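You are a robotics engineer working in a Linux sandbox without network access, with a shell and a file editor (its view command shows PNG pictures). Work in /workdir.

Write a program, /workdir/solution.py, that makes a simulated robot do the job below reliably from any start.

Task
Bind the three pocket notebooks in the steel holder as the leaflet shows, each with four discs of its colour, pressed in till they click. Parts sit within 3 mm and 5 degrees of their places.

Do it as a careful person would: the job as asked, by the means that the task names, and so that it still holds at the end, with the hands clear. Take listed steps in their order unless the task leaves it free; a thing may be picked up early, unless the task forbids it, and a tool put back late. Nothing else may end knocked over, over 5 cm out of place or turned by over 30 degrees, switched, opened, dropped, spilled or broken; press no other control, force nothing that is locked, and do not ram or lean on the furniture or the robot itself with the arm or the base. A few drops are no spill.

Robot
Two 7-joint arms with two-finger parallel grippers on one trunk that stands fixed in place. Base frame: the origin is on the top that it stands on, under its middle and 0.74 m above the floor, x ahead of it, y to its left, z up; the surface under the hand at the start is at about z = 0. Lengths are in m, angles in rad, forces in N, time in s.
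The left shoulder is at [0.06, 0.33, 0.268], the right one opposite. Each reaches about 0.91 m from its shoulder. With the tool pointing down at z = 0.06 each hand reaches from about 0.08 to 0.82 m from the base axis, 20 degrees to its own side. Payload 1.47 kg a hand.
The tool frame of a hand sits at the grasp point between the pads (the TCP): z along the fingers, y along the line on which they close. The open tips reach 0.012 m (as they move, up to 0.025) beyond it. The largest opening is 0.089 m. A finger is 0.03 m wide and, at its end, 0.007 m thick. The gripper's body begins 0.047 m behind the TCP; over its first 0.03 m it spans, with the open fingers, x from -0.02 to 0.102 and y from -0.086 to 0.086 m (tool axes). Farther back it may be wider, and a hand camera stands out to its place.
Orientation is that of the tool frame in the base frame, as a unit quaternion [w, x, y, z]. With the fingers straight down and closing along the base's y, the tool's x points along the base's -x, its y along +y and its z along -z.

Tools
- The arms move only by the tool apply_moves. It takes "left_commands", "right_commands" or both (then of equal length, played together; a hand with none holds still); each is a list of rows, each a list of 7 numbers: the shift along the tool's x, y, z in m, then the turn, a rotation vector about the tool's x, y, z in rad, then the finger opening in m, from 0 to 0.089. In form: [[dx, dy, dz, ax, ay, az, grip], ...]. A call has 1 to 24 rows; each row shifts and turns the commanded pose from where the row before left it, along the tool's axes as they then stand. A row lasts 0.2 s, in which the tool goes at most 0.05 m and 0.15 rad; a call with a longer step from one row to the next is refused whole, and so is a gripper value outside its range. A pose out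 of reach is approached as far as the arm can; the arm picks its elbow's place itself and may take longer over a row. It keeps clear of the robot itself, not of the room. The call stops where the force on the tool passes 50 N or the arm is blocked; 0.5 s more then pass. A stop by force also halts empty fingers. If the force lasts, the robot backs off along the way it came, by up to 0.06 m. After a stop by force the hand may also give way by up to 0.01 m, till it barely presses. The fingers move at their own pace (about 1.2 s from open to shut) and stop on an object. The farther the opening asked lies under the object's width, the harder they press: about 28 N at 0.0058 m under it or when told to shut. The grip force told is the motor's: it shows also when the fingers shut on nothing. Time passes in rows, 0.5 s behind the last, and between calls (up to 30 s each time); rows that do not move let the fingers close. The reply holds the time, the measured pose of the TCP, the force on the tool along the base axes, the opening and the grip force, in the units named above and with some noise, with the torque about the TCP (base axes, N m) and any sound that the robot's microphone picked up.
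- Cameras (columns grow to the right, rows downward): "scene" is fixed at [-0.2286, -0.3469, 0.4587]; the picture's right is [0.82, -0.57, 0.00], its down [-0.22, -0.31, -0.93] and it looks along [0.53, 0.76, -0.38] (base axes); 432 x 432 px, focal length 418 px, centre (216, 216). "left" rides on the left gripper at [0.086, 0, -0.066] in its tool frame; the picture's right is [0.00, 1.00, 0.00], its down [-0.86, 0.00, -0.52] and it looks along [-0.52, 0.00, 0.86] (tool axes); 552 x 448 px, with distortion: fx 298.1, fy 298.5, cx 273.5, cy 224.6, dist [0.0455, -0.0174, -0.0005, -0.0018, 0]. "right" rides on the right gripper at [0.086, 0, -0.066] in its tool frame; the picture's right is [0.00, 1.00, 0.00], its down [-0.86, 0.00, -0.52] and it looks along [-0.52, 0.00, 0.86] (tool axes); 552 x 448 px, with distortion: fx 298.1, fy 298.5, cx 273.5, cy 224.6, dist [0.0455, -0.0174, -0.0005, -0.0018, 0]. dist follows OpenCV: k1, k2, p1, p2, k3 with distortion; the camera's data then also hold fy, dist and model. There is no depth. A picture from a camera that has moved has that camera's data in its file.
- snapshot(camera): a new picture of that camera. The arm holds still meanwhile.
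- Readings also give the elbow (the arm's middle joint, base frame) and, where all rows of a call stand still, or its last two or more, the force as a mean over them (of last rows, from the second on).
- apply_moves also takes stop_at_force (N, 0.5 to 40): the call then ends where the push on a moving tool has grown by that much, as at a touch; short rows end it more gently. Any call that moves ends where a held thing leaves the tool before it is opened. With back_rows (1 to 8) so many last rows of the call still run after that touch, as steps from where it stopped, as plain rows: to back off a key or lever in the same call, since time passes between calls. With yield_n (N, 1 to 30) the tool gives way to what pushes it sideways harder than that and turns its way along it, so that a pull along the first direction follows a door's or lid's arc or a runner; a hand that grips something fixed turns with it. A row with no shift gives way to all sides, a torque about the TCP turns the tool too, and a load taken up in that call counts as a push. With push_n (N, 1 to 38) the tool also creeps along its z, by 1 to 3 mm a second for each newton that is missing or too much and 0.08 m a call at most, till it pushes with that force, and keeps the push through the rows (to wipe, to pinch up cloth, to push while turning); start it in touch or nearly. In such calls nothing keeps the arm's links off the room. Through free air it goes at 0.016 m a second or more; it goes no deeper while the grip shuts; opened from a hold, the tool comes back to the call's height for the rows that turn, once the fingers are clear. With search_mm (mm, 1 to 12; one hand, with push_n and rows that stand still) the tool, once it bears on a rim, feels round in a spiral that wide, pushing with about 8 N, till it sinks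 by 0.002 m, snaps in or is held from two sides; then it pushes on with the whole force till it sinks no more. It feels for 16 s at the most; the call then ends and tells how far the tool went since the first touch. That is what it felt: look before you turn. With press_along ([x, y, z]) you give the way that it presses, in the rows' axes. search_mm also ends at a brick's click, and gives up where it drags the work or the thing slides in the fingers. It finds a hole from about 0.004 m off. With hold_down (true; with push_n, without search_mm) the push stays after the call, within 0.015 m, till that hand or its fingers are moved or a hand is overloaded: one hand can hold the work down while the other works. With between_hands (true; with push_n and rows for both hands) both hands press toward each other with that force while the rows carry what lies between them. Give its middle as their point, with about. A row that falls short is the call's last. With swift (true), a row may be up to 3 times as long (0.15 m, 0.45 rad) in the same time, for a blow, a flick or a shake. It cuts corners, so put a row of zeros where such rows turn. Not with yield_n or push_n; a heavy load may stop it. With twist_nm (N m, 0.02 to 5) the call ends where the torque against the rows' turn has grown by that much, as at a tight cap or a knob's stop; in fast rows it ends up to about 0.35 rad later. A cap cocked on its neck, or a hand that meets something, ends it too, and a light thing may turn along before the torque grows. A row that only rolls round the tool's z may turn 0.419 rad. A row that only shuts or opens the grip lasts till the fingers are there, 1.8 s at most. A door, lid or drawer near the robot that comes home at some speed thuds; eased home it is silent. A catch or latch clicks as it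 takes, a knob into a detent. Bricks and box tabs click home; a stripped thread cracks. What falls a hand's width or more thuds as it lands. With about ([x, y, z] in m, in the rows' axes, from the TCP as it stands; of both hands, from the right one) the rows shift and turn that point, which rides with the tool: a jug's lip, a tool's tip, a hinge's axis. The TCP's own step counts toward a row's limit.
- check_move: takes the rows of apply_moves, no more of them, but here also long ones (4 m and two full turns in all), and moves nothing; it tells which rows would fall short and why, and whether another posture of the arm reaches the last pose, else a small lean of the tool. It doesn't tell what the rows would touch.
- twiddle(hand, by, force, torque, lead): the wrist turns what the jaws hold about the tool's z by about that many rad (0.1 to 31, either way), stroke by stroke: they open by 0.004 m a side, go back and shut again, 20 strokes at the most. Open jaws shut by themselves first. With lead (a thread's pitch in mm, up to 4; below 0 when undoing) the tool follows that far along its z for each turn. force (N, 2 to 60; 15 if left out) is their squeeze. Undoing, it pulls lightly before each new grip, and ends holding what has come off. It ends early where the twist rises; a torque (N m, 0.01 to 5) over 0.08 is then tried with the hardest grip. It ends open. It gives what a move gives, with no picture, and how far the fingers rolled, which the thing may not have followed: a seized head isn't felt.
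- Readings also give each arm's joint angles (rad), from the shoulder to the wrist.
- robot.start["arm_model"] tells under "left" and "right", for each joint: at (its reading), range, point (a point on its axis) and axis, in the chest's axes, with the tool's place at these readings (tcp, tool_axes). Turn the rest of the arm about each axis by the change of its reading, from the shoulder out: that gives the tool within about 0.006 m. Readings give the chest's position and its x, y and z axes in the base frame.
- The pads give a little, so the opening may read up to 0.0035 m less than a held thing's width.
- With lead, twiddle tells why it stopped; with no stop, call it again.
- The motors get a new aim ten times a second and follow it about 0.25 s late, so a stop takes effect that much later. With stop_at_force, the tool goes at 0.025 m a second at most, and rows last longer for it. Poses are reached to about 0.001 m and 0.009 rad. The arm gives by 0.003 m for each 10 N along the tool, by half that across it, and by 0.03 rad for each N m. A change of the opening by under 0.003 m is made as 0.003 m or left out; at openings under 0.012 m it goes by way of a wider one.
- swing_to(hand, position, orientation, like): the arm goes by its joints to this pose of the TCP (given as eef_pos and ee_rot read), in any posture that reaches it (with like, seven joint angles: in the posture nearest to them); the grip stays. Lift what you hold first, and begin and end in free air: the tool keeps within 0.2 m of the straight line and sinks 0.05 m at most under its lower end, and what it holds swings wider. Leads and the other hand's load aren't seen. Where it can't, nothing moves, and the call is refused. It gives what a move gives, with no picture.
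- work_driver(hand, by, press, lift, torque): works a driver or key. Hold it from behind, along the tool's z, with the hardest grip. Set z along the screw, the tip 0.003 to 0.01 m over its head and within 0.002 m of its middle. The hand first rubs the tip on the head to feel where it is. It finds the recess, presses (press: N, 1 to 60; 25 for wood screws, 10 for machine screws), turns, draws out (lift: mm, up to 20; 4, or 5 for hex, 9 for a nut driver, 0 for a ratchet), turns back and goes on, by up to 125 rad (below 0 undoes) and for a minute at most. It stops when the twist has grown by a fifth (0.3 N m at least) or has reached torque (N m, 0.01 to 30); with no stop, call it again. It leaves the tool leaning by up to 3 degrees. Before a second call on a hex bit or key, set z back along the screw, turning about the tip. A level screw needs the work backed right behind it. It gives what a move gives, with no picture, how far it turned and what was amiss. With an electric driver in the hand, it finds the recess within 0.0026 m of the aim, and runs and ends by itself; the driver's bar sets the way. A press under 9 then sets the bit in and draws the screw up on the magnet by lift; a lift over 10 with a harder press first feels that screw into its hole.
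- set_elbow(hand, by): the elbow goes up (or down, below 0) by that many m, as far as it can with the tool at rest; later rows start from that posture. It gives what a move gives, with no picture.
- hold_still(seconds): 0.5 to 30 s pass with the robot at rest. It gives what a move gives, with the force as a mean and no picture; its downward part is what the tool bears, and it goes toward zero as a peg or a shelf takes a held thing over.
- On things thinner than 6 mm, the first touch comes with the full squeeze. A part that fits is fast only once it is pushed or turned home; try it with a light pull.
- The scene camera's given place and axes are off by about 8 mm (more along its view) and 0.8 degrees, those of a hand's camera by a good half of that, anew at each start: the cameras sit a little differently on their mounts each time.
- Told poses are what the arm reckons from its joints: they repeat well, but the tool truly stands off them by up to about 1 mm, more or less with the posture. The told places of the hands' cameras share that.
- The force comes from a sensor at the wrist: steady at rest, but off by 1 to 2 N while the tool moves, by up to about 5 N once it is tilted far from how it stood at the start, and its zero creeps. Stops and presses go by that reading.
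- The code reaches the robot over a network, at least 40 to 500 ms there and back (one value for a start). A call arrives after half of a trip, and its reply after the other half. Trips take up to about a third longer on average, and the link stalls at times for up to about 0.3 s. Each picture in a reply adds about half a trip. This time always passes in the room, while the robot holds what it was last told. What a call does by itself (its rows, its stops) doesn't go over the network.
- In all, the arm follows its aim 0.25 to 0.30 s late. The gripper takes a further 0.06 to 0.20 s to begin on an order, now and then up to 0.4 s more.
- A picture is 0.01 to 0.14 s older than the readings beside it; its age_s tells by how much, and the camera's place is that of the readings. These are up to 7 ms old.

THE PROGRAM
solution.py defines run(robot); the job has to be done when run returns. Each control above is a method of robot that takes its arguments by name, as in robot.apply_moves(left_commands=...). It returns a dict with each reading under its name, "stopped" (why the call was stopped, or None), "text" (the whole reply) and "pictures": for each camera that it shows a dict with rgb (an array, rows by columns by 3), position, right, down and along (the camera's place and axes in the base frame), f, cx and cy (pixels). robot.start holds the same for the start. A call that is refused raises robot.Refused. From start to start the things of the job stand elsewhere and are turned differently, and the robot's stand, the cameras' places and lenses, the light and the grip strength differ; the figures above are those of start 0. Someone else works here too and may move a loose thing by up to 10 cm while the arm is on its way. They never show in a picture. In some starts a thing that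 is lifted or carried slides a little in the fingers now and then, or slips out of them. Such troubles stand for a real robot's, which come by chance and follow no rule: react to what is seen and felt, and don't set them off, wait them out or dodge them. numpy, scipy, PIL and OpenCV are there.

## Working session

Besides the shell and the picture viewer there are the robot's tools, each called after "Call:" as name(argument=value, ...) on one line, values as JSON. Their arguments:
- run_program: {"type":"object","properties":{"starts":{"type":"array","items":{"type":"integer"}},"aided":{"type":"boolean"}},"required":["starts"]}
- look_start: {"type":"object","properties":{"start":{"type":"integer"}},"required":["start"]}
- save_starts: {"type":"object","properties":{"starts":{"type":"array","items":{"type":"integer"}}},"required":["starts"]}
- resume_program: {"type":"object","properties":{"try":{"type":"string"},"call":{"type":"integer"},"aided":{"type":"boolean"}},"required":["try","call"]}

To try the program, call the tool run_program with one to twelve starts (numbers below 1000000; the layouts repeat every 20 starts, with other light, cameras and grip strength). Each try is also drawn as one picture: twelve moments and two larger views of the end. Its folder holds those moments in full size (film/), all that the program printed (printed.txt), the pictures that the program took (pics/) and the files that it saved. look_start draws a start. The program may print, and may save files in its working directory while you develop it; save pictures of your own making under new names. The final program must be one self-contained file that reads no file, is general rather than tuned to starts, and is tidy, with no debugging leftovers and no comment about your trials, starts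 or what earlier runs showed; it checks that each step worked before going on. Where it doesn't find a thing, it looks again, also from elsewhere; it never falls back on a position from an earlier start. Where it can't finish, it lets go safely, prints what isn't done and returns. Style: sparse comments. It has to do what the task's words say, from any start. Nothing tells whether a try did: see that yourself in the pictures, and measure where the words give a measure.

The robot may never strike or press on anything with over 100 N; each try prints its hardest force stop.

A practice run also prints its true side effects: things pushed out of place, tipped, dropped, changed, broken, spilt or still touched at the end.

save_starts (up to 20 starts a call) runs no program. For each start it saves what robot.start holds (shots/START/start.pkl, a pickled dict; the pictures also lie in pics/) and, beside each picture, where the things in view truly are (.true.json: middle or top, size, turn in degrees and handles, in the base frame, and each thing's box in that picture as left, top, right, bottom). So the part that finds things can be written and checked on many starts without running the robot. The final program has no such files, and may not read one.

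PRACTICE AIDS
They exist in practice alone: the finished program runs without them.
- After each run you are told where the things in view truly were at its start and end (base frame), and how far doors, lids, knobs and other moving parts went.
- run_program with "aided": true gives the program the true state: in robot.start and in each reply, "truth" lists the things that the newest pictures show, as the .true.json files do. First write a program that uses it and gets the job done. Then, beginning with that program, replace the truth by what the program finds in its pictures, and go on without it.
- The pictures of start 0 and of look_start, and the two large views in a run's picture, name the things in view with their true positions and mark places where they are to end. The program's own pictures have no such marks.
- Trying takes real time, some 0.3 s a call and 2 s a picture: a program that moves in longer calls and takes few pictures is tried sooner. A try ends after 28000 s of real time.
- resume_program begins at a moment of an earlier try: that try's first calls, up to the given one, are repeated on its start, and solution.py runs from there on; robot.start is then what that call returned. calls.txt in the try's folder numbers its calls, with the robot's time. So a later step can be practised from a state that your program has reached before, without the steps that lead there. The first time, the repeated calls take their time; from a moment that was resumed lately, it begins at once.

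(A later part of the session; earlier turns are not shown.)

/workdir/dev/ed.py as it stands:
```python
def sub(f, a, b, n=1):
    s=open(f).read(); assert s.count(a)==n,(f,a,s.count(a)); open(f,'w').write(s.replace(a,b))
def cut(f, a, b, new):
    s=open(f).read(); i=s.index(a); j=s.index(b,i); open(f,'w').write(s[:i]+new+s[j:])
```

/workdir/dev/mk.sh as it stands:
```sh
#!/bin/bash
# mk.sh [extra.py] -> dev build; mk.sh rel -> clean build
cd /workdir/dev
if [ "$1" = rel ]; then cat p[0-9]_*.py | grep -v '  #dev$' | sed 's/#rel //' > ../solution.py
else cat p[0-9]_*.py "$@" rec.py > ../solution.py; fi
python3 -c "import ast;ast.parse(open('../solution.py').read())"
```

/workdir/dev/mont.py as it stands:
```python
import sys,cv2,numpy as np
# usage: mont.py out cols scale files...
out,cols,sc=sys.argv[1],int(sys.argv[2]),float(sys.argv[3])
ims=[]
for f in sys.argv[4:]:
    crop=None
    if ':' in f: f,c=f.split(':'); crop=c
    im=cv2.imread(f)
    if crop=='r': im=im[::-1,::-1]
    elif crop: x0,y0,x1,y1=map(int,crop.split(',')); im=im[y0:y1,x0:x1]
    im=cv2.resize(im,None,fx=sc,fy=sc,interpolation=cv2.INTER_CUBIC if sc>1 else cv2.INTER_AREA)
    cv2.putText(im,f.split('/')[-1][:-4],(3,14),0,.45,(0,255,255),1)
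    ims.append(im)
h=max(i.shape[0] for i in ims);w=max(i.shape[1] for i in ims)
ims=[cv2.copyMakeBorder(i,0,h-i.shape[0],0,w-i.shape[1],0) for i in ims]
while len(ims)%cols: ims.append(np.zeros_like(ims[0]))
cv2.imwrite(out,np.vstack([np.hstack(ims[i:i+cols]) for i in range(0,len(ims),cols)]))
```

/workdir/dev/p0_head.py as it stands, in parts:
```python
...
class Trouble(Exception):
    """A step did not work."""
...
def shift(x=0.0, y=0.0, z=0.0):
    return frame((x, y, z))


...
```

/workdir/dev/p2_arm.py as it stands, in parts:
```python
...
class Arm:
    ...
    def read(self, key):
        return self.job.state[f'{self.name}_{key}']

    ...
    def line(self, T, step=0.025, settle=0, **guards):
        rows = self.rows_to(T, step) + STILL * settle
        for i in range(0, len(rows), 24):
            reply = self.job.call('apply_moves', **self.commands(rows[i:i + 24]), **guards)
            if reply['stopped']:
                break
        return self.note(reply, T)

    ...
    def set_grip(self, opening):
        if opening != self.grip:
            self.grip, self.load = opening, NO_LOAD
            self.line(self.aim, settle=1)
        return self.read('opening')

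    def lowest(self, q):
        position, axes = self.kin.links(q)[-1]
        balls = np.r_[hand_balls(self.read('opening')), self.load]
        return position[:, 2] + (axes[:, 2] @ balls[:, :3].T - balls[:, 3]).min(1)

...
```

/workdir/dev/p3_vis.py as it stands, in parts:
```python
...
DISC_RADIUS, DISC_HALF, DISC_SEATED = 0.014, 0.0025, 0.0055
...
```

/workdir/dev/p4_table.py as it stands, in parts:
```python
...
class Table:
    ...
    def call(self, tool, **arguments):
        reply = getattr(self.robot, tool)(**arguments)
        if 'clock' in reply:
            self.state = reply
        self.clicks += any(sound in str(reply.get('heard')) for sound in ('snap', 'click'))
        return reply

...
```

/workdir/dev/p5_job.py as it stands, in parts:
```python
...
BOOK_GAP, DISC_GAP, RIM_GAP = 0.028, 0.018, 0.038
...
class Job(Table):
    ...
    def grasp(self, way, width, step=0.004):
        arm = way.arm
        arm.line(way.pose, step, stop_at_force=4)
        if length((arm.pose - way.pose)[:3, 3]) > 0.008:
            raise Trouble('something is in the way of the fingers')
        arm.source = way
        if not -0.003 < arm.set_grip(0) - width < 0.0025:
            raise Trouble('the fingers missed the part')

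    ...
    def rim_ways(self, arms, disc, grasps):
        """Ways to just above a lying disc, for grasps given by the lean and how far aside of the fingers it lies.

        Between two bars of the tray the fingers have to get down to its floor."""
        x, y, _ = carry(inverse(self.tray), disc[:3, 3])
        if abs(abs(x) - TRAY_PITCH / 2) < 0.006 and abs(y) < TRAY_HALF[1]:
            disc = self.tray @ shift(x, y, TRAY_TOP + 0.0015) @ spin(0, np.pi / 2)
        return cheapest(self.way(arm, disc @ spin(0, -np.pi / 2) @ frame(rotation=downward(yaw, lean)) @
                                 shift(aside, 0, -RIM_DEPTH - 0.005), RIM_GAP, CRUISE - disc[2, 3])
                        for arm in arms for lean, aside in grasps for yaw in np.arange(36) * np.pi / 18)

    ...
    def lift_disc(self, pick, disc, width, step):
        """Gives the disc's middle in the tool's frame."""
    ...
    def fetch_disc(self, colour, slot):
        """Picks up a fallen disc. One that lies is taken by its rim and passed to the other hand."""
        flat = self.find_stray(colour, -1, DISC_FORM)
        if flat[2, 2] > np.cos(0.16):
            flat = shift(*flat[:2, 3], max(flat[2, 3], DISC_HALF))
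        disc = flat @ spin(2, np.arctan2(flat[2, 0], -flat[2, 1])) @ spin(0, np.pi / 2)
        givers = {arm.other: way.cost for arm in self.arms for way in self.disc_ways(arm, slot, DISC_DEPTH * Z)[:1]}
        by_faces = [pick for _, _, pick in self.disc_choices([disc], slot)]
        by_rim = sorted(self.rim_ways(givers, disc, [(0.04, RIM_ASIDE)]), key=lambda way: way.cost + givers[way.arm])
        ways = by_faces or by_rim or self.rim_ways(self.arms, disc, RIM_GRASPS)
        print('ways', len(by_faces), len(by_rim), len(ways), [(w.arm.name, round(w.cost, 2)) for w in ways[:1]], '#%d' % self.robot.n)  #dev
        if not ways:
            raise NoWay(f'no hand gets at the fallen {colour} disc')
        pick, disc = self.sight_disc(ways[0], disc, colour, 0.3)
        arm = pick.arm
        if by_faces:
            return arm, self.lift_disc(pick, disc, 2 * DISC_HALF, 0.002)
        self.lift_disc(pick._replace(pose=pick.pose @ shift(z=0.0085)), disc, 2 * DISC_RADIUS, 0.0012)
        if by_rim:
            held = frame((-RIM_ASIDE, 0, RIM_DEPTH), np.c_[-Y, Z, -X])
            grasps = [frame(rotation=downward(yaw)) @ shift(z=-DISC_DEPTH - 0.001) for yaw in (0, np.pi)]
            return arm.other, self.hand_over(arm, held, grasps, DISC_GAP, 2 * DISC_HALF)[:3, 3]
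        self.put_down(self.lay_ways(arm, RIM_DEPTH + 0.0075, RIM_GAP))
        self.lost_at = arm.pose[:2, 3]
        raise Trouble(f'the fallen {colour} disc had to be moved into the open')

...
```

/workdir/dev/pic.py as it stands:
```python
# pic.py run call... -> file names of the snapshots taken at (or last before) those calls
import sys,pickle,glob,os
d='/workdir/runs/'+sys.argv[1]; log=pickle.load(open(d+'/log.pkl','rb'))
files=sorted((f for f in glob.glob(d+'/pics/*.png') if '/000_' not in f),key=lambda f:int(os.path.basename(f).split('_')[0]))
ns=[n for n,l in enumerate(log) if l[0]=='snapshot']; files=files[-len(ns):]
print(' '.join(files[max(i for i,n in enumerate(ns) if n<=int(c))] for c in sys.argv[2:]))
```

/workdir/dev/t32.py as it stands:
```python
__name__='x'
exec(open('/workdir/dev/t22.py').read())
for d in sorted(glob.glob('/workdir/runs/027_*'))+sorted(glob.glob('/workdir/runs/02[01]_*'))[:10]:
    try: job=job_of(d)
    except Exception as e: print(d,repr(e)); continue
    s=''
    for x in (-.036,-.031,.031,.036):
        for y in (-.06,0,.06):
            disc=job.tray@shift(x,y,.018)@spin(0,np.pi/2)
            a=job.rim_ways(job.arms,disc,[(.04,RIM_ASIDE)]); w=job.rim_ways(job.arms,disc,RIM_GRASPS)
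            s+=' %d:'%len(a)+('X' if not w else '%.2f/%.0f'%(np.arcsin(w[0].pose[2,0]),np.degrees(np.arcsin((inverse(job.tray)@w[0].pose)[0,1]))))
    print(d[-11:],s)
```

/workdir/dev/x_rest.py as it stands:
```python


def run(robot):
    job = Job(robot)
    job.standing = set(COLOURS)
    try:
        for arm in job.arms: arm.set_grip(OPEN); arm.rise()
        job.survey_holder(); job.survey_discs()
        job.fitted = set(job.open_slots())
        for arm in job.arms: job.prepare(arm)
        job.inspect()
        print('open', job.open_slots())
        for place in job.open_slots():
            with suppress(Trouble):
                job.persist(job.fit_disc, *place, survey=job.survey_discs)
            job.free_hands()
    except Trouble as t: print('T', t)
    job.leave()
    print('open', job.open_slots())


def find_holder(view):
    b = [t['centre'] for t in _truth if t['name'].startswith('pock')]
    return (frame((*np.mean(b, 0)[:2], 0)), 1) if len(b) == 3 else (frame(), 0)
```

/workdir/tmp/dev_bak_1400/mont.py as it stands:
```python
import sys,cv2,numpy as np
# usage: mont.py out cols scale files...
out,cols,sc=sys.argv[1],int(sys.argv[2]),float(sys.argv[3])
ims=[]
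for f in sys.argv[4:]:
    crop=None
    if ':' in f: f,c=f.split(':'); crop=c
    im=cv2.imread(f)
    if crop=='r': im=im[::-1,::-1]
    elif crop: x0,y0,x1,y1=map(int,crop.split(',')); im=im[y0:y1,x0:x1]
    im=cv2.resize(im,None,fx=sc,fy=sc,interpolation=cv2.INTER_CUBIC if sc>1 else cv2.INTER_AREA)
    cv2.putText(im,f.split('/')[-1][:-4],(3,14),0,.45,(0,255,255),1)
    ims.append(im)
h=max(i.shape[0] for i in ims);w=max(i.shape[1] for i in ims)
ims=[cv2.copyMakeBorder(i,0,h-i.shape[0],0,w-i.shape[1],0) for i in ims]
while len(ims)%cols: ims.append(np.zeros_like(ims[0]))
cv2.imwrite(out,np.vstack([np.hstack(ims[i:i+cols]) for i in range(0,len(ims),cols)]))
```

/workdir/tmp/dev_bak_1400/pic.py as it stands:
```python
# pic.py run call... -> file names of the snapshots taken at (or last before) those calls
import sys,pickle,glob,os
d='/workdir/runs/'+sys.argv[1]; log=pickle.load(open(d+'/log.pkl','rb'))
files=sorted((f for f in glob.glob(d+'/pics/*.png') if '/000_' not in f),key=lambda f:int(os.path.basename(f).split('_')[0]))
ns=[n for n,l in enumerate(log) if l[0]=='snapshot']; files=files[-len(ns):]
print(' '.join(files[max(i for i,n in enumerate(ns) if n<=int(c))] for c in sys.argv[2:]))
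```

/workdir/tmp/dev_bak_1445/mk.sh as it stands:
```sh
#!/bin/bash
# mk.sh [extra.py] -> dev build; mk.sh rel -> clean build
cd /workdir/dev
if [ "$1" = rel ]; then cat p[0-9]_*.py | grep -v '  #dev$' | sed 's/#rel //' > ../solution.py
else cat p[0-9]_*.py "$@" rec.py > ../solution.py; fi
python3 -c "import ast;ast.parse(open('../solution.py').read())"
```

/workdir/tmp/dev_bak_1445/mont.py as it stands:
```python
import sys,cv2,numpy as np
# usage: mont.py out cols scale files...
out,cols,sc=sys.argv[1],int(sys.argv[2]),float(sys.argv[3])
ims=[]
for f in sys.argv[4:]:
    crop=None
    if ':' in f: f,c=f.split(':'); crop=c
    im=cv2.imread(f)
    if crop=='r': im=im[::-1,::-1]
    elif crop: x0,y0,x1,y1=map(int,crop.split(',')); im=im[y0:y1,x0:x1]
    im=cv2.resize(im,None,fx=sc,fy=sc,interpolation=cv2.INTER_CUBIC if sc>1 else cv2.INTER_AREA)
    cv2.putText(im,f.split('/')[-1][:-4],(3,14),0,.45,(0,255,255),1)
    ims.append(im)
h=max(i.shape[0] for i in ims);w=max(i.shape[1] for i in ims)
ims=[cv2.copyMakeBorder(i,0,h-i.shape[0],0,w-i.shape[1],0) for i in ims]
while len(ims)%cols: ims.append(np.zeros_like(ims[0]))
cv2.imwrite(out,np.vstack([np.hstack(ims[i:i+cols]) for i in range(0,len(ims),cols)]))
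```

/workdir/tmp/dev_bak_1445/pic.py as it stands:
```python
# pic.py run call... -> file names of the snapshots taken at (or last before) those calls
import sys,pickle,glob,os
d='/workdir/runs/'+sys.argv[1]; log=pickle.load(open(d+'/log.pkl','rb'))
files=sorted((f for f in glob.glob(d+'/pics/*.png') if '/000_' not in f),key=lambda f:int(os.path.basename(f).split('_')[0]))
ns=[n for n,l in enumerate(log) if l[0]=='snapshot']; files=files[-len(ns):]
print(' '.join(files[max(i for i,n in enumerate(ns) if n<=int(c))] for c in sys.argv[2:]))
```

```bash
cd /workdir/runs; awk '/#52 /,/#61 /' 039_start51/trace.txt | cut -c1-200; awk '/#46 /,/#56 /' 040_start51/trace.txt | cut -c1-200; grep -h "stop_at_force': 4" 039_start51/trace.txt 040_start51/trace.txt | cut -c1-170; cd ../dev;  python3 mont.py /workdir/tmp/m.png 2 1 $(python3 pic.py 039_start51 59 86)  $(python3 pic.py 040_start51 54 168)
```

```text
  #52 snapshot left
stray blue [0.3052 0.0454 0.0172] tilt 10 share 0.97 [('bind', [0.305, 0.046, 0.018], -144.0, 92)]
    bare 0.447 0.447
ways 0 0 32 [('left', np.float64(1.45))] #52
  #53 apply l t687 2  [0.3093, 0.0435, 0.186] F [0.1, 0.0, 0.4] op 0.038 0.0  
  #54 swing l t688 0  [0.3004, 0.0427, 0.145] F [-0.1, 0.1, 0.0] op 0.038 0.1 q [0.92, -0.16, -0.16, 2.47, 0.27, 0.9, -1.96] dq 0.01 
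  #55 check_move every row is in reach
  #56 apply l t690 5  [0.301, 0.0427, 0.0829] F [0.1, 0.0, 0.4] op 0.038 0.1  
  #57 snapshot left
    seat [ 0.0011 -0.0001  0.0007] 0.9657467 [0.3049 0.0466 0.0172] [('bind', [0.305, 0.046, 0.018], -144.0, 92)]
  #58 apply l t691 2  [0.3029, 0.0456, 0.0521] F [0.1, 0.1, 0.5] op 0.038 0.0  
  #59 apply l t694 17 {'stop_at_force': 4} [0.301, 0.0439, 0.0415] F [0.0, 0.1, 0.6] op 0.038 0.3  {'stopped': 'stopped in row 12 (left hand): touch'}
setback: something is in the way of the fingers
   at fit_disc ('blue', 2) #59 [('bind', [0.305, 0.046, 0.017], -146.0, 93), ('bind', [0.376, 0.099, 0.021], -74.0, 90)]
  #60 apply l t696 5  [0.3008, 0.0438, 0.1432] F [-0.2, 0.1, 0.1] op 0.038 0.0  
  #61 swing l t698 0  [0.3205, 0.1263, 0.3156] F [-0.2, 0.2, 0.1] op 0.038 0.2 q [0.64, -0.48, -0.09, 2.24, 0.15, 1.42, -1.82] dq 0.00 
  #46 snapshot left
stray blue [0.2907 0.0698 0.0183] tilt 2 share 0.95 [('bind', [0.29, 0.071, 0.016], -65.0, 89)]
    bare 0.447 0.447
ways 0 0 31 [('right', np.float64(1.61))] #46
  #47 apply r t1120 2  [0.3537, -0.3903, 0.3282] F [0.4, -0.4, -0.3] op 0.0376 0.0  
  #48 swing l t1123 0  [0.3781, 0.4178, 0.2579] F [0.5, -0.1, 0.4] op 0.0883 0.1 q [-0.34, -0.48, 0.06, 2.4, 0.02, 1.25, 0.01] dq 0.01 
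  #49 swing l t1125 0  [0.1109, 0.6253, 0.3279] F [0.4, 0.2, 0.5] op 0.0883 0.1 q [-1.35, -0.61, -0.04, 2.3, -0.02, 1.45, 0.02] dq 0.05 
  #50 swing r t1127 0  [0.2952, 0.0724, 0.1455] F [0.2, -0.9, -0.1] op 0.0376 0.0 q [0.44, -0.02, 0.64, 2.39, -0.22, 0.58, 0.74] dq 0.01 
  #51 check_move every row is in reach
  #52 apply r t1129 5  [0.2948, 0.0722, 0.0836] F [0.3, -0.6, -0.2] op 0.0376 0.0  
  #53 snapshot right
    seat [-0.0007  0.      0.0001] 0.987128 [0.2914 0.0699 0.0183] [('bind', [0.29, 0.071, 0.016], -65.0, 89)]
  #54 apply r t1130 2  [0.2933, 0.071, 0.052] F [0.3, -0.8, 0.3] op 0.0376 0.1  
  #55 apply r t1133 17 {'stop_at_force': 4} [0.2958, 0.0726, 0.0418] F [0.2, -0.9, 0.3] op 0.0376 0.1  {'stopped': 'stopped in row 12 (right hand): touch'}
setback: something is in the way of the fingers
   at fit_disc ('blue', 2) #55 [('bind', [0.291, 0.071, 0.016], -65.0, 89), ('bind', [0.366, 0.117, 0.021], -143.0, 90)]
  #56 apply r t1136 5  [0.2963, 0.0722, 0.1429] F [0.3, -0.4, -0.2] op 0.0376 0.0  
  #59 apply l t694 17 {'stop_at_force': 4} [0.301, 0.0439, 0.0415] F [0.0, 0.1, 0.6] op 0.038 0.3  {'stopped': 'stopped in row 12 (left hand): touch'}
  #86 apply r t732 17 {'stop_at_force': 4} [0.3019, 0.042, 0.0419] F [-0.5, 0.3, 0.4] op 0.038 0.2  {'stopped': 'stopped in row 11 (right hand): touch'}
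  #117 apply l t780 17 {'stop_at_force': 4} [0.301, 0.0436, 0.0418] F [0.0, 0.2, 1.2] op 0.0376 0.2  {'stopped': 'stopped in row 12 (left hand): touch'}
  #144 apply r t817 17 {'stop_at_force': 4} [0.3009, 0.0423, 0.0419] F [-0.6, 0.0, 0.9] op 0.0384 0.1  {'stopped': 'stopped in row 12 (right hand): touch'}
  #175 apply l t864 17 {'stop_at_force': 4} [0.301, 0.0432, 0.0417] F [0.4, 0.3, 0.7] op 0.0376 0.1  {'stopped': 'stopped in row 12 (left hand): touch'}
  #206 apply r t909 17 {'stop_at_force': 4} [0.3012, 0.0424, 0.0417] F [-0.3, -0.1, 0.7] op 0.0376 0.1  {'stopped': 'stopped in row 11 (right hand): touch'}
  #227 apply r t942 17 {'stop_at_force': 4} [0.3009, 0.042, 0.0417] F [-0.4, 0.2, 0.4] op 0.038 0.5  {'stopped': 'stopped in row 12 (right hand): touch'}
  #256 apply r t989 17 {'stop_at_force': 4} [0.3091, 0.0479, 0.0417] F [0.0, -0.1, -0.1] op 0.0384 0.1  {'stopped': 'stopped in row 11 (right hand): touch'}
  #285 apply r t1035 17 {'stop_at_force': 4} [0.3088, 0.0483, 0.0417] F [0.0, -0.2, -0.5] op 0.038 0.1  {'stopped': 'stopped in row 11 (right hand): touch'}
  #314 apply r t1080 17 {'stop_at_force': 4} [0.3095, 0.048, 0.0418] F [0.0, -0.4, -0.1] op 0.0376 0.0  {'stopped': 'stopped in row 12 (right hand): touch'}
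  #343 apply r t1124 17 {'stop_at_force': 4} [0.3098, 0.0486, 0.0419] F [0.2, -1.1, 0.3] op 0.0376 0.0  {'stopped': 'stopped in row 12 (right hand): touch'}
  #372 apply r t1167 17 {'stop_at_force': 4} [0.31, 0.0489, 0.0416] F [0.1, -0.6, 0.2] op 0.0384 0.2  {'stopped': 'stopped in row 11 (right hand): touch'}
  #55 apply r t1133 17 {'stop_at_force': 4} [0.2958, 0.0726, 0.0418] F [0.2, -0.9, 0.3] op 0.0376 0.1  {'stopped': 'stopped in row 12 (right hand): touch'}
  #83 apply r t1178 17 {'stop_at_force': 4} [0.2956, 0.0728, 0.0412] F [0.0, -0.4, -0.5] op 0.038 0.1  {'stopped': 'stopped in row 13 (right hand): touch'}
  #111 apply r t1219 17 {'stop_at_force': 4} [0.2961, 0.0738, 0.0415] F [0.6, -0.6, -0.1] op 0.0376 0.1  {'stopped': 'stopped in row 12 (right hand): touch'}
  #139 apply r t1262 17 {'stop_at_force': 4} [0.2911, 0.0719, 0.0424] F [-0.3, -0.9, 0.5] op 0.0376 0.8  {'stopped': 'stopped in row 13 (right hand): touch'}
  #169 apply l t1310 17 {'stop_at_force': 4} [0.2882, 0.0713, 0.0419] F [0.6, -0.1, 0.9] op 0.038 0.2  {'stopped': 'stopped in row 11 (left hand): touch'}
  #197 apply l t1349 17 {'stop_at_force': 4} [0.288, 0.0707, 0.042] F [0.4, 0.1, 0.8] op 0.038 0.1  {'stopped': 'stopped in row 12 (left hand): touch'}
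  #218 apply l t1384 17 {'stop_at_force': 4} [0.2875, 0.0709, 0.0419] F [0.6, 0.1, 0.9] op 0.0376 0.0  {'stopped': 'stopped in row 12 (left hand): touch'}
  #246 apply l t1425 17 {'stop_at_force': 4} [0.2877, 0.0709, 0.0416] F [0.2, 0.2, 1.2] op 0.0384 0.1  {'stopped': 'stopped in row 12 (left hand): touch'}
  #274 apply l t1467 17 {'stop_at_force': 4} [0.2877, 0.0708, 0.0419] F [0.0, 0.4, 1.6] op 0.0384 0.0  {'stopped': 'stopped in row 12 (left hand): touch'}
  #302 apply l t1506 17 {'stop_at_force': 4} [0.2878, 0.0695, 0.0422] F [0.5, 0.8, 1.3] op 0.0376 0.1  {'stopped': 'stopped in row 12 (left hand): touch'}
  #330 apply l t1546 17 {'stop_at_force': 4} [0.2884, 0.0702, 0.0419] F [0.5, 0.0, 0.9] op 0.0376 0.1  {'stopped': 'stopped in row 12 (left hand): touch'}
  #358 apply l t1585 17 {'stop_at_force': 4} [0.2877, 0.0701, 0.0418] F [0.1, 0.5, 0.9] op 0.038 0.0  {'stopped': 'stopped in row 12 (left hand): touch'}
```

View /workdir/tmp/m.png

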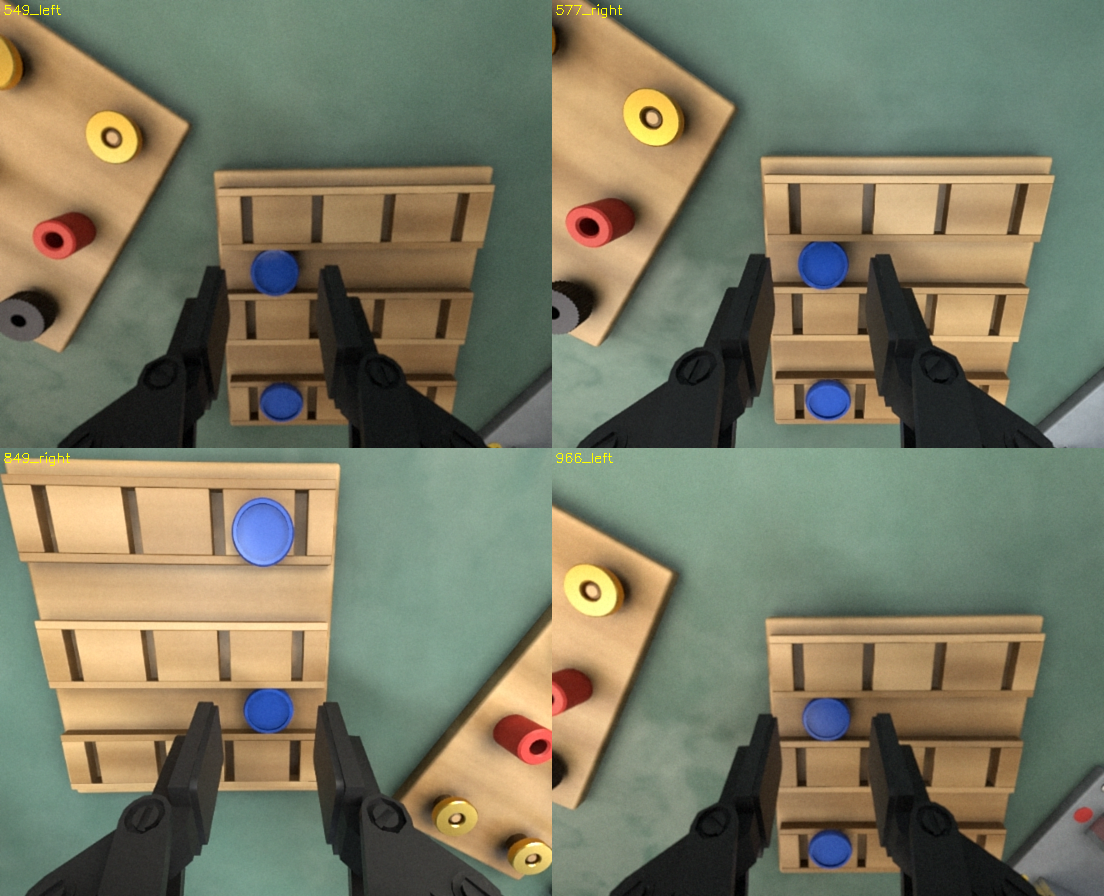

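```bash
cd /workdir/runs; for f in 038_start51 038_start49 038_start48 02[2-9]_* 03[0-3]_*; do awk -v f=$f '/^stray/{s=$0} /^ways/{w=$3} /stop_at_force.: 4/ && /op 0.03[78]/{l=$0; getline; n=$0; sub(/.*4} /,"",l); sub(/ F .*op 0.0[0-9]* [0-9.]*/,"",l); sub(/.* op /,"op ",n); print f, substr(s,1,48), w, substr(l,1,26), (l~/touch/?"touch":""), substr(n,1,14)}' $f/trace.txt; done | head -50
```

```text
038_start51 stray blue [0.2908 0.1213 0.0226] tilt 1 share 1 72 [0.2974, 0.1326, 0.0437]   touch op 0.0276 28.1
038_start51 stray blue [0.3049 0.0456 0.0195] tilt 12 share  6 [0.3122, 0.0515, 0.0439]   touch op 0.0 21.6  {
038_start51 stray blue [0.2885 0.0661 0.0187] tilt 4 share 0 72 [0.2948, 0.0766, 0.0436]   touch op 0.0 22.0  
038_start51 stray blue [0.3152 0.0518 0.0194] tilt 2 share 0 72 [0.3221, 0.063, 0.0433]  { touch op 0.0 21.3  
038_start51 stray blue [0.2945 0.0653 0.0186] tilt 3 share 0 72 [0.3006, 0.0758, 0.0434]   touch op 0.0 22.2  
038_start51 stray blue [0.299  0.0632 0.0182] tilt 2 share 0 72 [0.3054, 0.074, 0.0436]  { touch op 0.0 21.9  
038_start51 stray blue [0.2972 0.065  0.0181] tilt 2 share 0 72 [0.3075, 0.0569, 0.0438]   touch setback: somet
038_start51 stray blue [0.2974 0.065  0.0181] tilt 2 share 0 72 [0.3073, 0.0565, 0.0439]   touch setback: somet
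038_start51 stray blue [0.2971 0.0653 0.0196] tilt 1 share 0 72 [0.3031, 0.0767, 0.0435]   touch op 0.0 22.8  {
038_start51 stray blue [0.2904 0.0701 0.0193] tilt 3 share 0 72 [0.2789, 0.0767, 0.0438]   touch op 0.0 22.9  
038_start51 stray blue [0.2915 0.0713 0.0189] tilt 2 share 0 72 [0.2793, 0.0715, 0.0438]   touch op 0.0 20.9  
038_start51 stray blue [0.2917 0.071  0.0179] tilt 2 share 0 72 [0.2976, 0.0817, 0.0437]   touch setback: somet
038_start51 stray blue [0.2915 0.0711 0.018 ] tilt 2 share 0 72 [0.2975, 0.082, 0.0437]  { touch setback: somet
038_start51 stray blue [0.2919 0.0706 0.0181] tilt 2 share 0 72 [0.302, 0.0629, 0.0437]  { touch setback: somet
038_start49 stray blue [0.2519 0.1525 0.0205] tilt 2 share 0 36 [0.2605, 0.145, 0.0433]  { touch op 0.0276 27.6
038_start48 stray yellow [0.2523 0.0834 0.0193] tilt 10 shar 4 [0.2602, 0.0841, 0.043]  { touch op 0.0276 27.9
027_start32 stray blue [0.2567 0.0411 0.0228] tilt 1 share 1 72 [0.2686, 0.0381, 0.044]  { touch op 0.0279 28.0
027_start42 stray blue [0.1988 0.2212 0.0035] tilt 0 share 1 17 [0.2013, 0.2088, 0.025]  { touch op 0.0279 27.7
027_start42 stray blue [0.1997 0.2213 0.0033] tilt 1 share 1 0 [0.2029, 0.2123, 0.025]  { touch op 0.0 19.9  
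029_start41 stray blue [0.4795 0.2123 0.0036] tilt 2 share 0 1 [0.4672, 0.2068, 0.0243]   touch op 0.028 27.8 
032_start42 stray blue [0.1989 0.221  0.0025] tilt 0 share 0 0 [0.1987, 0.2283, 0.0275]   touch op 0.0279 28.2
032_start42 stray blue [0.4079 0.0819 0.0027] tilt 1 share 0 20 [0.397, 0.0802, 0.0256]  { touch op 0.0279 27.8
```

```bash
cd /workdir/dev; sed -i 's/TRAY_TOP + 0.0015) @ spin/TRAY_TOP + 0.002) @ spin/; s/way.pose)\[:3, 3\]) > 0.008:/way.pose)[:3, 3]) > 0.01:/' p5_job.py; grep -n "> 0.01:" p5_job.py; ./mk.sh x_rest.py; python3 t32.py | head -5
```

```text
94:        if length((arm.pose - way.pose)[:3, 3]) > 0.01:
027_start20  0:-0.25/-0 0:-0.25/-0 0:-0.25/-0 0:0.25/-0 0:0.25/-0 0:0.25/-0 0:0.25/-0 0:0.25/-0 0:0.25/-0 0:0.25/-0 0:0.25/-0 0:0.25/10
027_start23  0:-0.25/0 0:0.50/0 0:-0.25/0 0:0.50/-10 0:0.25/0 0:0.25/0 0:0.50/-10 0:0.25/0 0:0.25/0 0:0.25/-10 0:0.25/0 0:0.25/0
027_start24  0:-0.50/-10 0:-0.50/-0 0:-0.50/-0 0:-0.50/-10 0:-0.50/-0 0:0.50/10 0:0.50/0 0:0.50/0 0:0.25/0 0:-0.25/-0 0:-0.25/-0 0:0.25/10
027_start26  0:-0.50/-10 0:-0.50/-0 0:-0.25/0 0:-0.50/-10 0:0.50/10 0:0.50/10 0:0.25/0 0:0.25/0 0:0.50/-10 0:0.25/0 0:0.25/0 0:0.25/10
027_start30  0:-0.25/-0 0:-0.25/-0 0:0.25/-0 0:0.50/10 0:0.25/-0 0:0.25/-0 0:0.50/10 0:0.25/-0 0:0.25/-0 0:0.50/10 0:0.25/-0 0:0.25/10
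```

Call:
resume_program(try="038_start51", call=442, aided=true)

```text
start 51: the program ran to its end; ended at 878 s after 172 calls; force stops 0; side effects: none; picture: runs/041_start51/film.png
truly, at the start (base frame, m): pocket notebook middle [0.32, 0.543, 0.049], turned -120.0 degrees; pocket notebook middle [0.376, 0.51, 0.049], turned -120.0 degrees; pocket notebook middle [0.264, 0.576, 0.049], turned -120.0 degrees; binding disc middle [0.222, 0.112, 0.026], turned -55.0 degrees; binding disc middle [0.288, 0.019, 0.026], turned -55.0 degrees; binding disc middle [0.316, 0.086, 0.026], turned -55.0 degrees; binding disc middle [0.345, 0.152, 0.026], turned -55.0 degrees; binding disc middle [0.266, 0.05, 0.026], turned -55.0 degrees; binding disc middle [0.273, 0.148, 0.026], turned -55.0 degrees; binding disc middle [0.338, 0.054, 0.026], turned -55.0 degrees; binding disc middle [0.324, 0.183, 0.026], turned -55.0 degrees; binding disc middle [0.244, 0.081, 0.026], turned -55.0 degrees; binding disc middle [0.295, 0.117, 0.026], turned -55.0 degrees; binding disc middle [0.367, 0.121, 0.026], turned -55.0 degrees; binding disc middle [0.389, 0.09, 0.026], turned -55.0 degrees; thumb nut middle [0.407, -0.06, 0.017], turned 90.0 degrees
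truly, at the end (base frame, m): pocket notebook middle [0.272, 0.324, 0.045], turned -90.0 degrees; pocket notebook middle [0.337, 0.325, 0.045], turned -90.0 degrees; pocket notebook middle [0.402, 0.324, 0.045], turned -90.0 degrees; binding disc middle [0.272, 0.362, 0.088], turned -90.0 degrees; binding disc middle [0.272, 0.337, 0.088], turned -90.0 degrees; binding disc middle [0.272, 0.312, 0.088], turned -90.0 degrees; binding disc middle [0.272, 0.286, 0.088], turned -90.0 degrees; binding disc middle [0.337, 0.338, 0.088], turned -90.0 degrees; binding disc middle [0.337, 0.363, 0.088], turned -90.0 degrees; binding disc middle [0.337, 0.312, 0.088], turned -90.0 degrees; binding disc middle [0.337, 0.287, 0.088], turned -90.0 degrees; binding disc middle [0.402, 0.337, 0.088], turned -90.0 degrees; binding disc middle [0.402, 0.312, 0.088], turned -90.0 degrees; binding disc middle [0.402, 0.362, 0.088], turned -90.0 degrees; binding disc middle [0.402, 0.286, 0.088], turned -90.0 degrees; short punch pin middle [0.402, -0.307, 0.03], turned -90.0 degrees
open [('blue', 2), ('blue', 3)]
stray blue [0.3052 0.0454 0.017 ] tilt 11 share 0.95 [('bind', [0.305, 0.046, 0.018], -144.0, 92)]
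ways 0 0 34 [('left', np.float64(1.25))] #50
setback: the fallen blue disc had to be moved into the open
stray blue [0.2092 0.0226 0.0043] tilt 2 share 1.00 [('bind', [0.209, 0.024, 0.003], -38.0, 90)]
ways 0 44 44 [('right', np.float64(0.22))] #90
stray blue [0.3757 0.0981 0.0232] tilt 1 share 0.97 [('bind', [0.375, 0.099, 0.022], -150.0, 90)]
ways 0 72 72 [('right', np.float64(0.12))] #136
open []
```

Call:
resume_program(try="038_start51", call=735, aided=true)

```text
start 51: the program ran to its end; ended at 1622 s after 382 calls; force stops 0; side effects: none; picture: runs/042_start51/film.png
truly, at the start (base frame, m): pocket notebook middle [0.32, 0.543, 0.049], turned -120.0 degrees; pocket notebook middle [0.376, 0.51, 0.049], turned -120.0 degrees; pocket notebook middle [0.264, 0.576, 0.049], turned -120.0 degrees; binding disc middle [0.222, 0.112, 0.026], turned -55.0 degrees; binding disc middle [0.288, 0.019, 0.026], turned -55.0 degrees; binding disc middle [0.316, 0.086, 0.026], turned -55.0 degrees; binding disc middle [0.345, 0.152, 0.026], turned -55.0 degrees; binding disc middle [0.266, 0.05, 0.026], turned -55.0 degrees; binding disc middle [0.273, 0.148, 0.026], turned -55.0 degrees; binding disc middle [0.338, 0.054, 0.026], turned -55.0 degrees; binding disc middle [0.324, 0.183, 0.026], turned -55.0 degrees; binding disc middle [0.244, 0.081, 0.026], turned -55.0 degrees; binding disc middle [0.295, 0.117, 0.026], turned -55.0 degrees; binding disc middle [0.367, 0.121, 0.026], turned -55.0 degrees; binding disc middle [0.389, 0.09, 0.026], turned -55.0 degrees; thumb nut middle [0.407, -0.06, 0.017], turned 90.0 degrees
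truly, at the end (base frame, m): pocket notebook middle [0.272, 0.324, 0.045], turned -90.0 degrees; pocket notebook middle [0.337, 0.325, 0.045], turned -90.0 degrees; pocket notebook middle [0.402, 0.325, 0.045], turned -90.0 degrees; binding disc middle [0.272, 0.362, 0.088], turned -90.0 degrees; binding disc middle [0.272, 0.337, 0.088], turned -90.0 degrees; binding disc middle [0.272, 0.312, 0.088], turned -90.0 degrees; binding disc middle [0.272, 0.286, 0.088], turned -90.0 degrees; binding disc middle [0.337, 0.338, 0.088], turned -90.0 degrees; binding disc middle [0.337, 0.363, 0.088], turned -90.0 degrees; binding disc middle [0.337, 0.312, 0.088], turned -90.0 degrees; binding disc middle [0.337, 0.287, 0.088], turned -90.0 degrees; binding disc middle [0.238, 0.138, 0.02], turned -22.0 degrees; binding disc middle [0.402, 0.312, 0.088], turned -90.0 degrees; binding disc middle [0.384, 0.14, 0.003], turned -47.0 degrees; binding disc middle [0.402, 0.287, 0.088], turned -90.0 degrees; short punch pin middle [0.402, -0.307, 0.03], turned -90.0 degrees
open [('blue', 2), ('blue', 3)]
stray blue [0.2904 0.0699 0.0181] tilt 2 share 0.94 [('bind', [0.29, 0.071, 0.016], -65.0, 89)]
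ways 0 0 35 [('right', np.float64(1.41))] #46
setback: the right hand lost its part
stray blue [0.2367 0.1354 0.0201] tilt 10 share 0.97 [('bind', [0.237, 0.135, 0.02], -26.0, 80)]
ways 0 0 28 [('right', np.float64(1.31))] #84
setback: something is in the way of the fingers
stray blue [0.2367 0.1362 0.02  ] tilt 10 share 0.97 [('bind', [0.237, 0.136, 0.02], -25.0, 80)]
ways 0 0 28 [('right', np.float64(1.31))] #116
setback: something is in the way of the fingers
stray blue [0.2372 0.1377 0.0203] tilt 10 share 0.97 [('bind', [0.238, 0.138, 0.02], -25.0, 80)]
ways 0 0 26 [('right', np.float64(1.31))] #146
setback: something is in the way of the fingers
stray blue [0.2373 0.1375 0.0203] tilt 10 share 0.97 [('bind', [0.238, 0.138, 0.02], -25.0, 80)]
ways 0 0 29 [('right', np.float64(1.31))] #176
setback: something is in the way of the fingers
stray blue [0.2373 0.1375 0.0204] tilt 10 share 0.96 [('bind', [0.238, 0.138, 0.02], -24.0, 79)]
ways 0 0 29 [('right', np.float64(1.31))] #208
setback: something is in the way of the fingers
stray blue [0.2383 0.1369 0.0203] tilt 10 share 0.97 [('bind', [0.238, 0.138, 0.02], -24.0, 79)]
ways 0 0 31 [('left', np.float64(1.27))] #229
setback: something is in the way of the fingers
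stray blue [0.2387 0.1367 0.0195] tilt 10 share 0.99 [('bind', [0.238, 0.138, 0.02], -23.0, 79)]
ways 0 0 31 [('right', np.float64(1.25))] #258
setback: something is in the way of the fingers
stray blue [0.2386 0.1368 0.0197] tilt 10 share 0.99 [('bind', [0.238, 0.138, 0.02], -23.0, 79)]
ways 0 0 31 [('right', np.float64(1.25))] #288
setback: something is in the way of the fingers
stray blue [0.2384 0.1369 0.0193] tilt 11 share 0.98 [('bind', [0.238, 0.138, 0.02], -23.0, 79)]
ways 0 0 31 [('right', np.float64(1.25))] #316
setback: something is in the way of the fingers
stray blue [0.2387 0.1373 0.0198] tilt 10 share 0.98 [('bind', [0.238, 0.138, 0.02], -22.0, 79)]
ways 0 0 29 [('right', np.float64(1.25))] #345
setback: something is in the way of the fingers
stray blue [0.2387 0.1372 0.0196] tilt 10 share 0.98 [('bind', [0.238, 0.138, 0.02], -22.0, 79)]
ways 0 0 29 [('right', np.float64(1.25))] #373
setback: something is in the way of the fingers
open [('blue', 2), ('blue', 3)]
```

```bash
cd /workdir/runs; awk '/#46 /,/#66 /' 042_start51/trace.txt | cut -c1-200; awk '/#84 /,/#94 /' 042_start51/trace.txt | cut -c1-200; cd ../dev;  python3 mont.py /workdir/tmp/m.png 2 1 $(python3 pic.py 042_start51 54 68 92 236)
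```

```text
  #46 snapshot left
stray blue [0.2904 0.0699 0.0181] tilt 2 share 0.94 [('bind', [0.29, 0.071, 0.016], -65.0, 89)]
    bare 0.447 0.447
ways 0 0 35 [('right', np.float64(1.41))] #46
  #47 apply r t1119 2  [0.3538, -0.3887, 0.3279] F [0.3, -0.2, 0.0] op 0.0376 0.1  
  #48 swing l t1122 0  [0.3775, 0.4194, 0.259] F [0.7, 0.0, 0.5] op 0.0883 0.0 q [-0.36, -0.48, 0.08, 2.4, 0.03, 1.25, 0.0] dq 0.01 
  #49 swing l t1124 0  [0.1114, 0.6251, 0.3281] F [0.4, 0.4, 0.2] op 0.0883 0.1 q [-1.36, -0.61, -0.03, 2.3, -0.02, 1.46, 0.02] dq 0.04 
  #50 swing r t1126 0  [0.2947, 0.0731, 0.1458] F [0.3, -0.5, -0.4] op 0.0376 0.1 q [0.41, -0.02, 0.67, 2.39, -0.22, 0.58, 0.74] dq 0.02 
  #51 check_move every row is in reach
  #52 apply r t1128 5  [0.2944, 0.0735, 0.0831] F [0.3, -0.6, -0.1] op 0.0376 0.0  
  #53 snapshot right
    seat [-0.0011  0.     -0.0001] 0.9859599 [0.2915 0.0698 0.0181] [('bind', [0.29, 0.071, 0.016], -65.0, 89)]
  #54 apply r t1129 2  [0.2931, 0.0721, 0.0525] F [0.3, -0.4, -0.3] op 0.0376 0.0  
  #55 apply r t1132 17 {'stop_at_force': 4} [0.2966, 0.0737, 0.0421] F [0.1, -0.6, 0.2] op 0.0376 0.2  {'stopped': 'stopped in row 13 (right hand): touch'}
  #56 apply r t1134 2  [0.2964, 0.0739, 0.0426] F [0.1, 0.3, 2.1] op 0.0272 28.1  
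  #57 apply r t1135 3  [0.296, 0.0726, 0.0535] F [0.3, -0.5, -2.0] op 0.0272 28.0  
  #58 apply r t1137 5  [0.2958, 0.0728, 0.1574] F [0.3, -0.6, -3.1] op 0.0272 27.8  
  #59 swing r t1139 0  [0.2286, 0.2051, 0.1462] F [0.4, -1.2, -1.8] op 0.0272 28.1 q [1.15, 0.38, 0.13, 1.78, -0.06, 0.98, -0.26] dq 0.01 
  #60 check_move every row is in reach
  #61 apply r t1140 4  [0.2277, 0.2049, 0.0968] F [-0.1, -0.5, -0.8] op 0.0 22.7  {'stopped': 'stopped in row 3 (right hand): the held thing left the tool', 'heard': 'thud'}
setback: the right hand lost its part
   at fit_disc ('blue', 2) #61 [('bind', [0.237, 0.135, 0.02], -26.0, 80), ('bind', [0.384, 0.14, 0.003], -47.0, 90)]
  #62 apply r t1142 2  [0.2274, 0.2052, 0.0969] F [0.1, -0.2, 0.1] op 0.038 0.0  
  #63 apply r t1143 2  [0.2279, 0.2046, 0.1392] F [0.0, -0.7, -0.1] op 0.038 0.0  
  #64 swing r t1144 0  [0.2864, 0.0751, 0.3161] F [0.5, -0.8, -0.5] op 0.038 0.0 q [1.07, -0.21, -0.02, 2.07, 0.02, 1.08, -0.13] dq 0.01 
  #65 apply r t1146 2  [0.2857, 0.0757, 0.3155] F [0.2, -0.5, 0.0] op 0.0887 0.0  
  #66 snapshot right
  #84 snapshot left
stray blue [0.2367 0.1354 0.0201] tilt 10 share 0.97 [('bind', [0.237, 0.135, 0.02], -26.0, 80)]
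    bare 0.447 0.447
ways 0 0 28 [('right', np.float64(1.31))] #84
  #85 apply r t1176 2  [0.3539, -0.3895, 0.3286] F [0.1, -0.2, -0.2] op 0.0376 0.1  
  #86 swing l t1179 0  [0.3372, 0.4136, 0.2577] F [0.4, -0.4, 0.4] op 0.0883 0.2 q [-0.26, -0.67, -0.02, 2.54, -0.02, 1.25, -1.33] dq 0.01 
  #87 swing l t1181 0  [0.1099, 0.6262, 0.3281] F [0.4, 0.1, -0.1] op 0.0883 0.0 q [-1.35, -0.61, -0.03, 2.3, -0.02, 1.46, 0.02] dq 0.05 
  #88 swing r t1184 0  [0.2374, 0.1405, 0.1456] F [0.2, -0.5, -0.2] op 0.0376 0.0 q [0.92, 0.08, 0.28, 2.29, 0.08, 0.54, -0.31] dq 0.14 
  #89 check_move every row is in reach
  #90 apply r t1185 5  [0.2376, 0.1405, 0.0839] F [0.4, -0.7, -0.3] op 0.0376 0.0  
  #91 snapshot right
    seat [ 0.0002  0.0003 -0.0017] 0.97337 [0.238  0.1344 0.0201] [('bind', [0.237, 0.135, 0.02], -26.0, 80)]
  #92 apply r t1186 2  [0.2388, 0.1368, 0.0532] F [0.1, -0.6, -0.2] op 0.0376 0.0  
  #93 apply r t1189 17 {'stop_at_force': 4} [0.2394, 0.1385, 0.0448] F [0.1, -0.4, -0.2] op 0.0376 0.2  {'stopped': 'stopped in row 9 (right hand): touch'}
setback: something is in the way of the fingers
   at fit_disc ('blue', 2) #93 [('bind', [0.237, 0.136, 0.02], -26.0, 80), ('bind', [0.384, 0.14, 0.003], -47.0, 90)]
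  #94 apply r t1190 4  [0.2379, 0.1386, 0.1443] F [0.2, -0.5, -0.2] op 0.0376 0.1  
```

View /workdir/tmp/m.png

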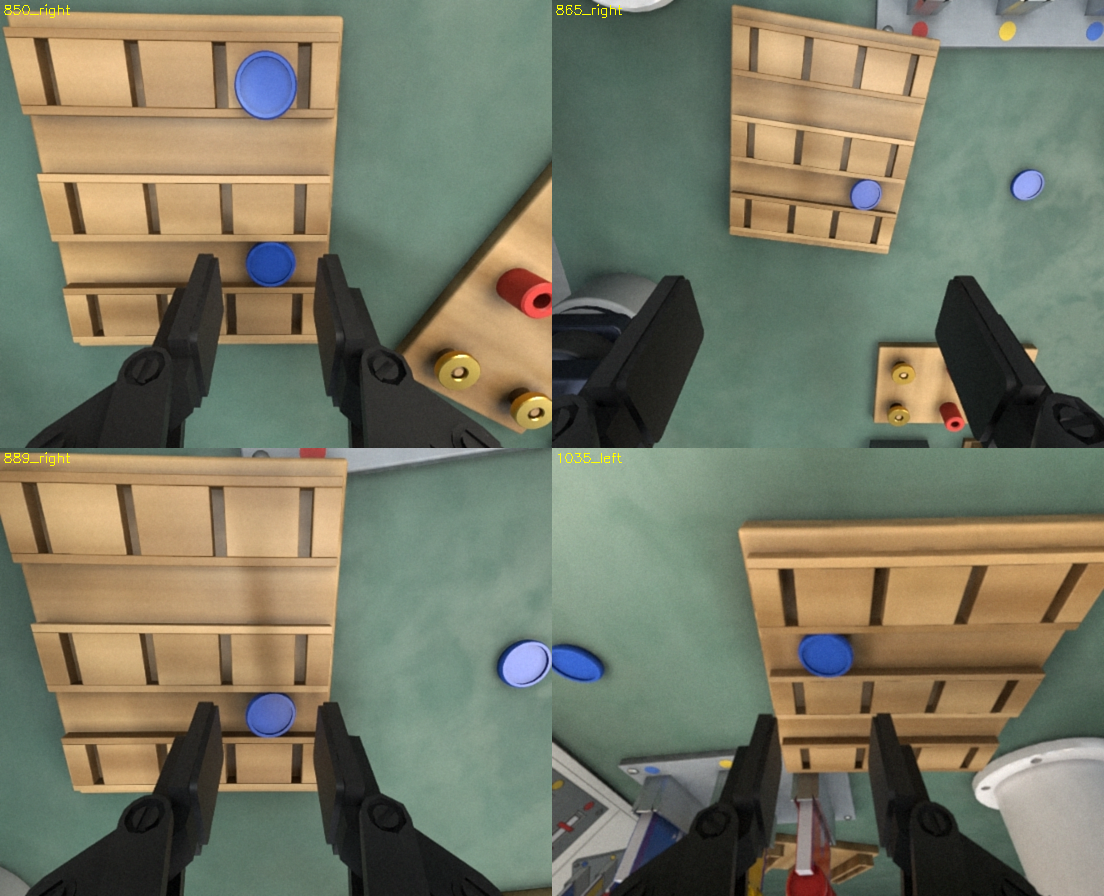

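```bash
cd /workdir/dev; cat > /tmp/e6.py <<'EOF'
exec(open('/workdir/dev/ed.py').read())
sub('p2_arm.py','''    def lowest(self, q):''','''    def weigh(self):
        self.job.call('hold_still', seconds=0.5)
        return -self.read('force')[2]

    def lowest(self, q):''')
sub('p5_job.py','''        self.lift_disc(pick._replace(pose=pick.pose @ shift(z=0.0085)), disc, 2 * DISC_RADIUS, 0.0012)
''','''        empty = arm.weigh()
        self.lift_disc(pick._replace(pose=pick.pose @ shift(z=0.0085)), disc, 2 * DISC_RADIUS, 0.0012)
        if arm.weigh() > empty + 1:
            arm.line(shift(z=-0.01) @ arm.aim, 0.004)
            arm.set_grip(RIM_GAP)
            raise Trouble(f'the fallen {colour} disc is jammed')
''')
EOF
python3 /tmp/e6.py; ./mk.sh
```

```text
(no output)
```

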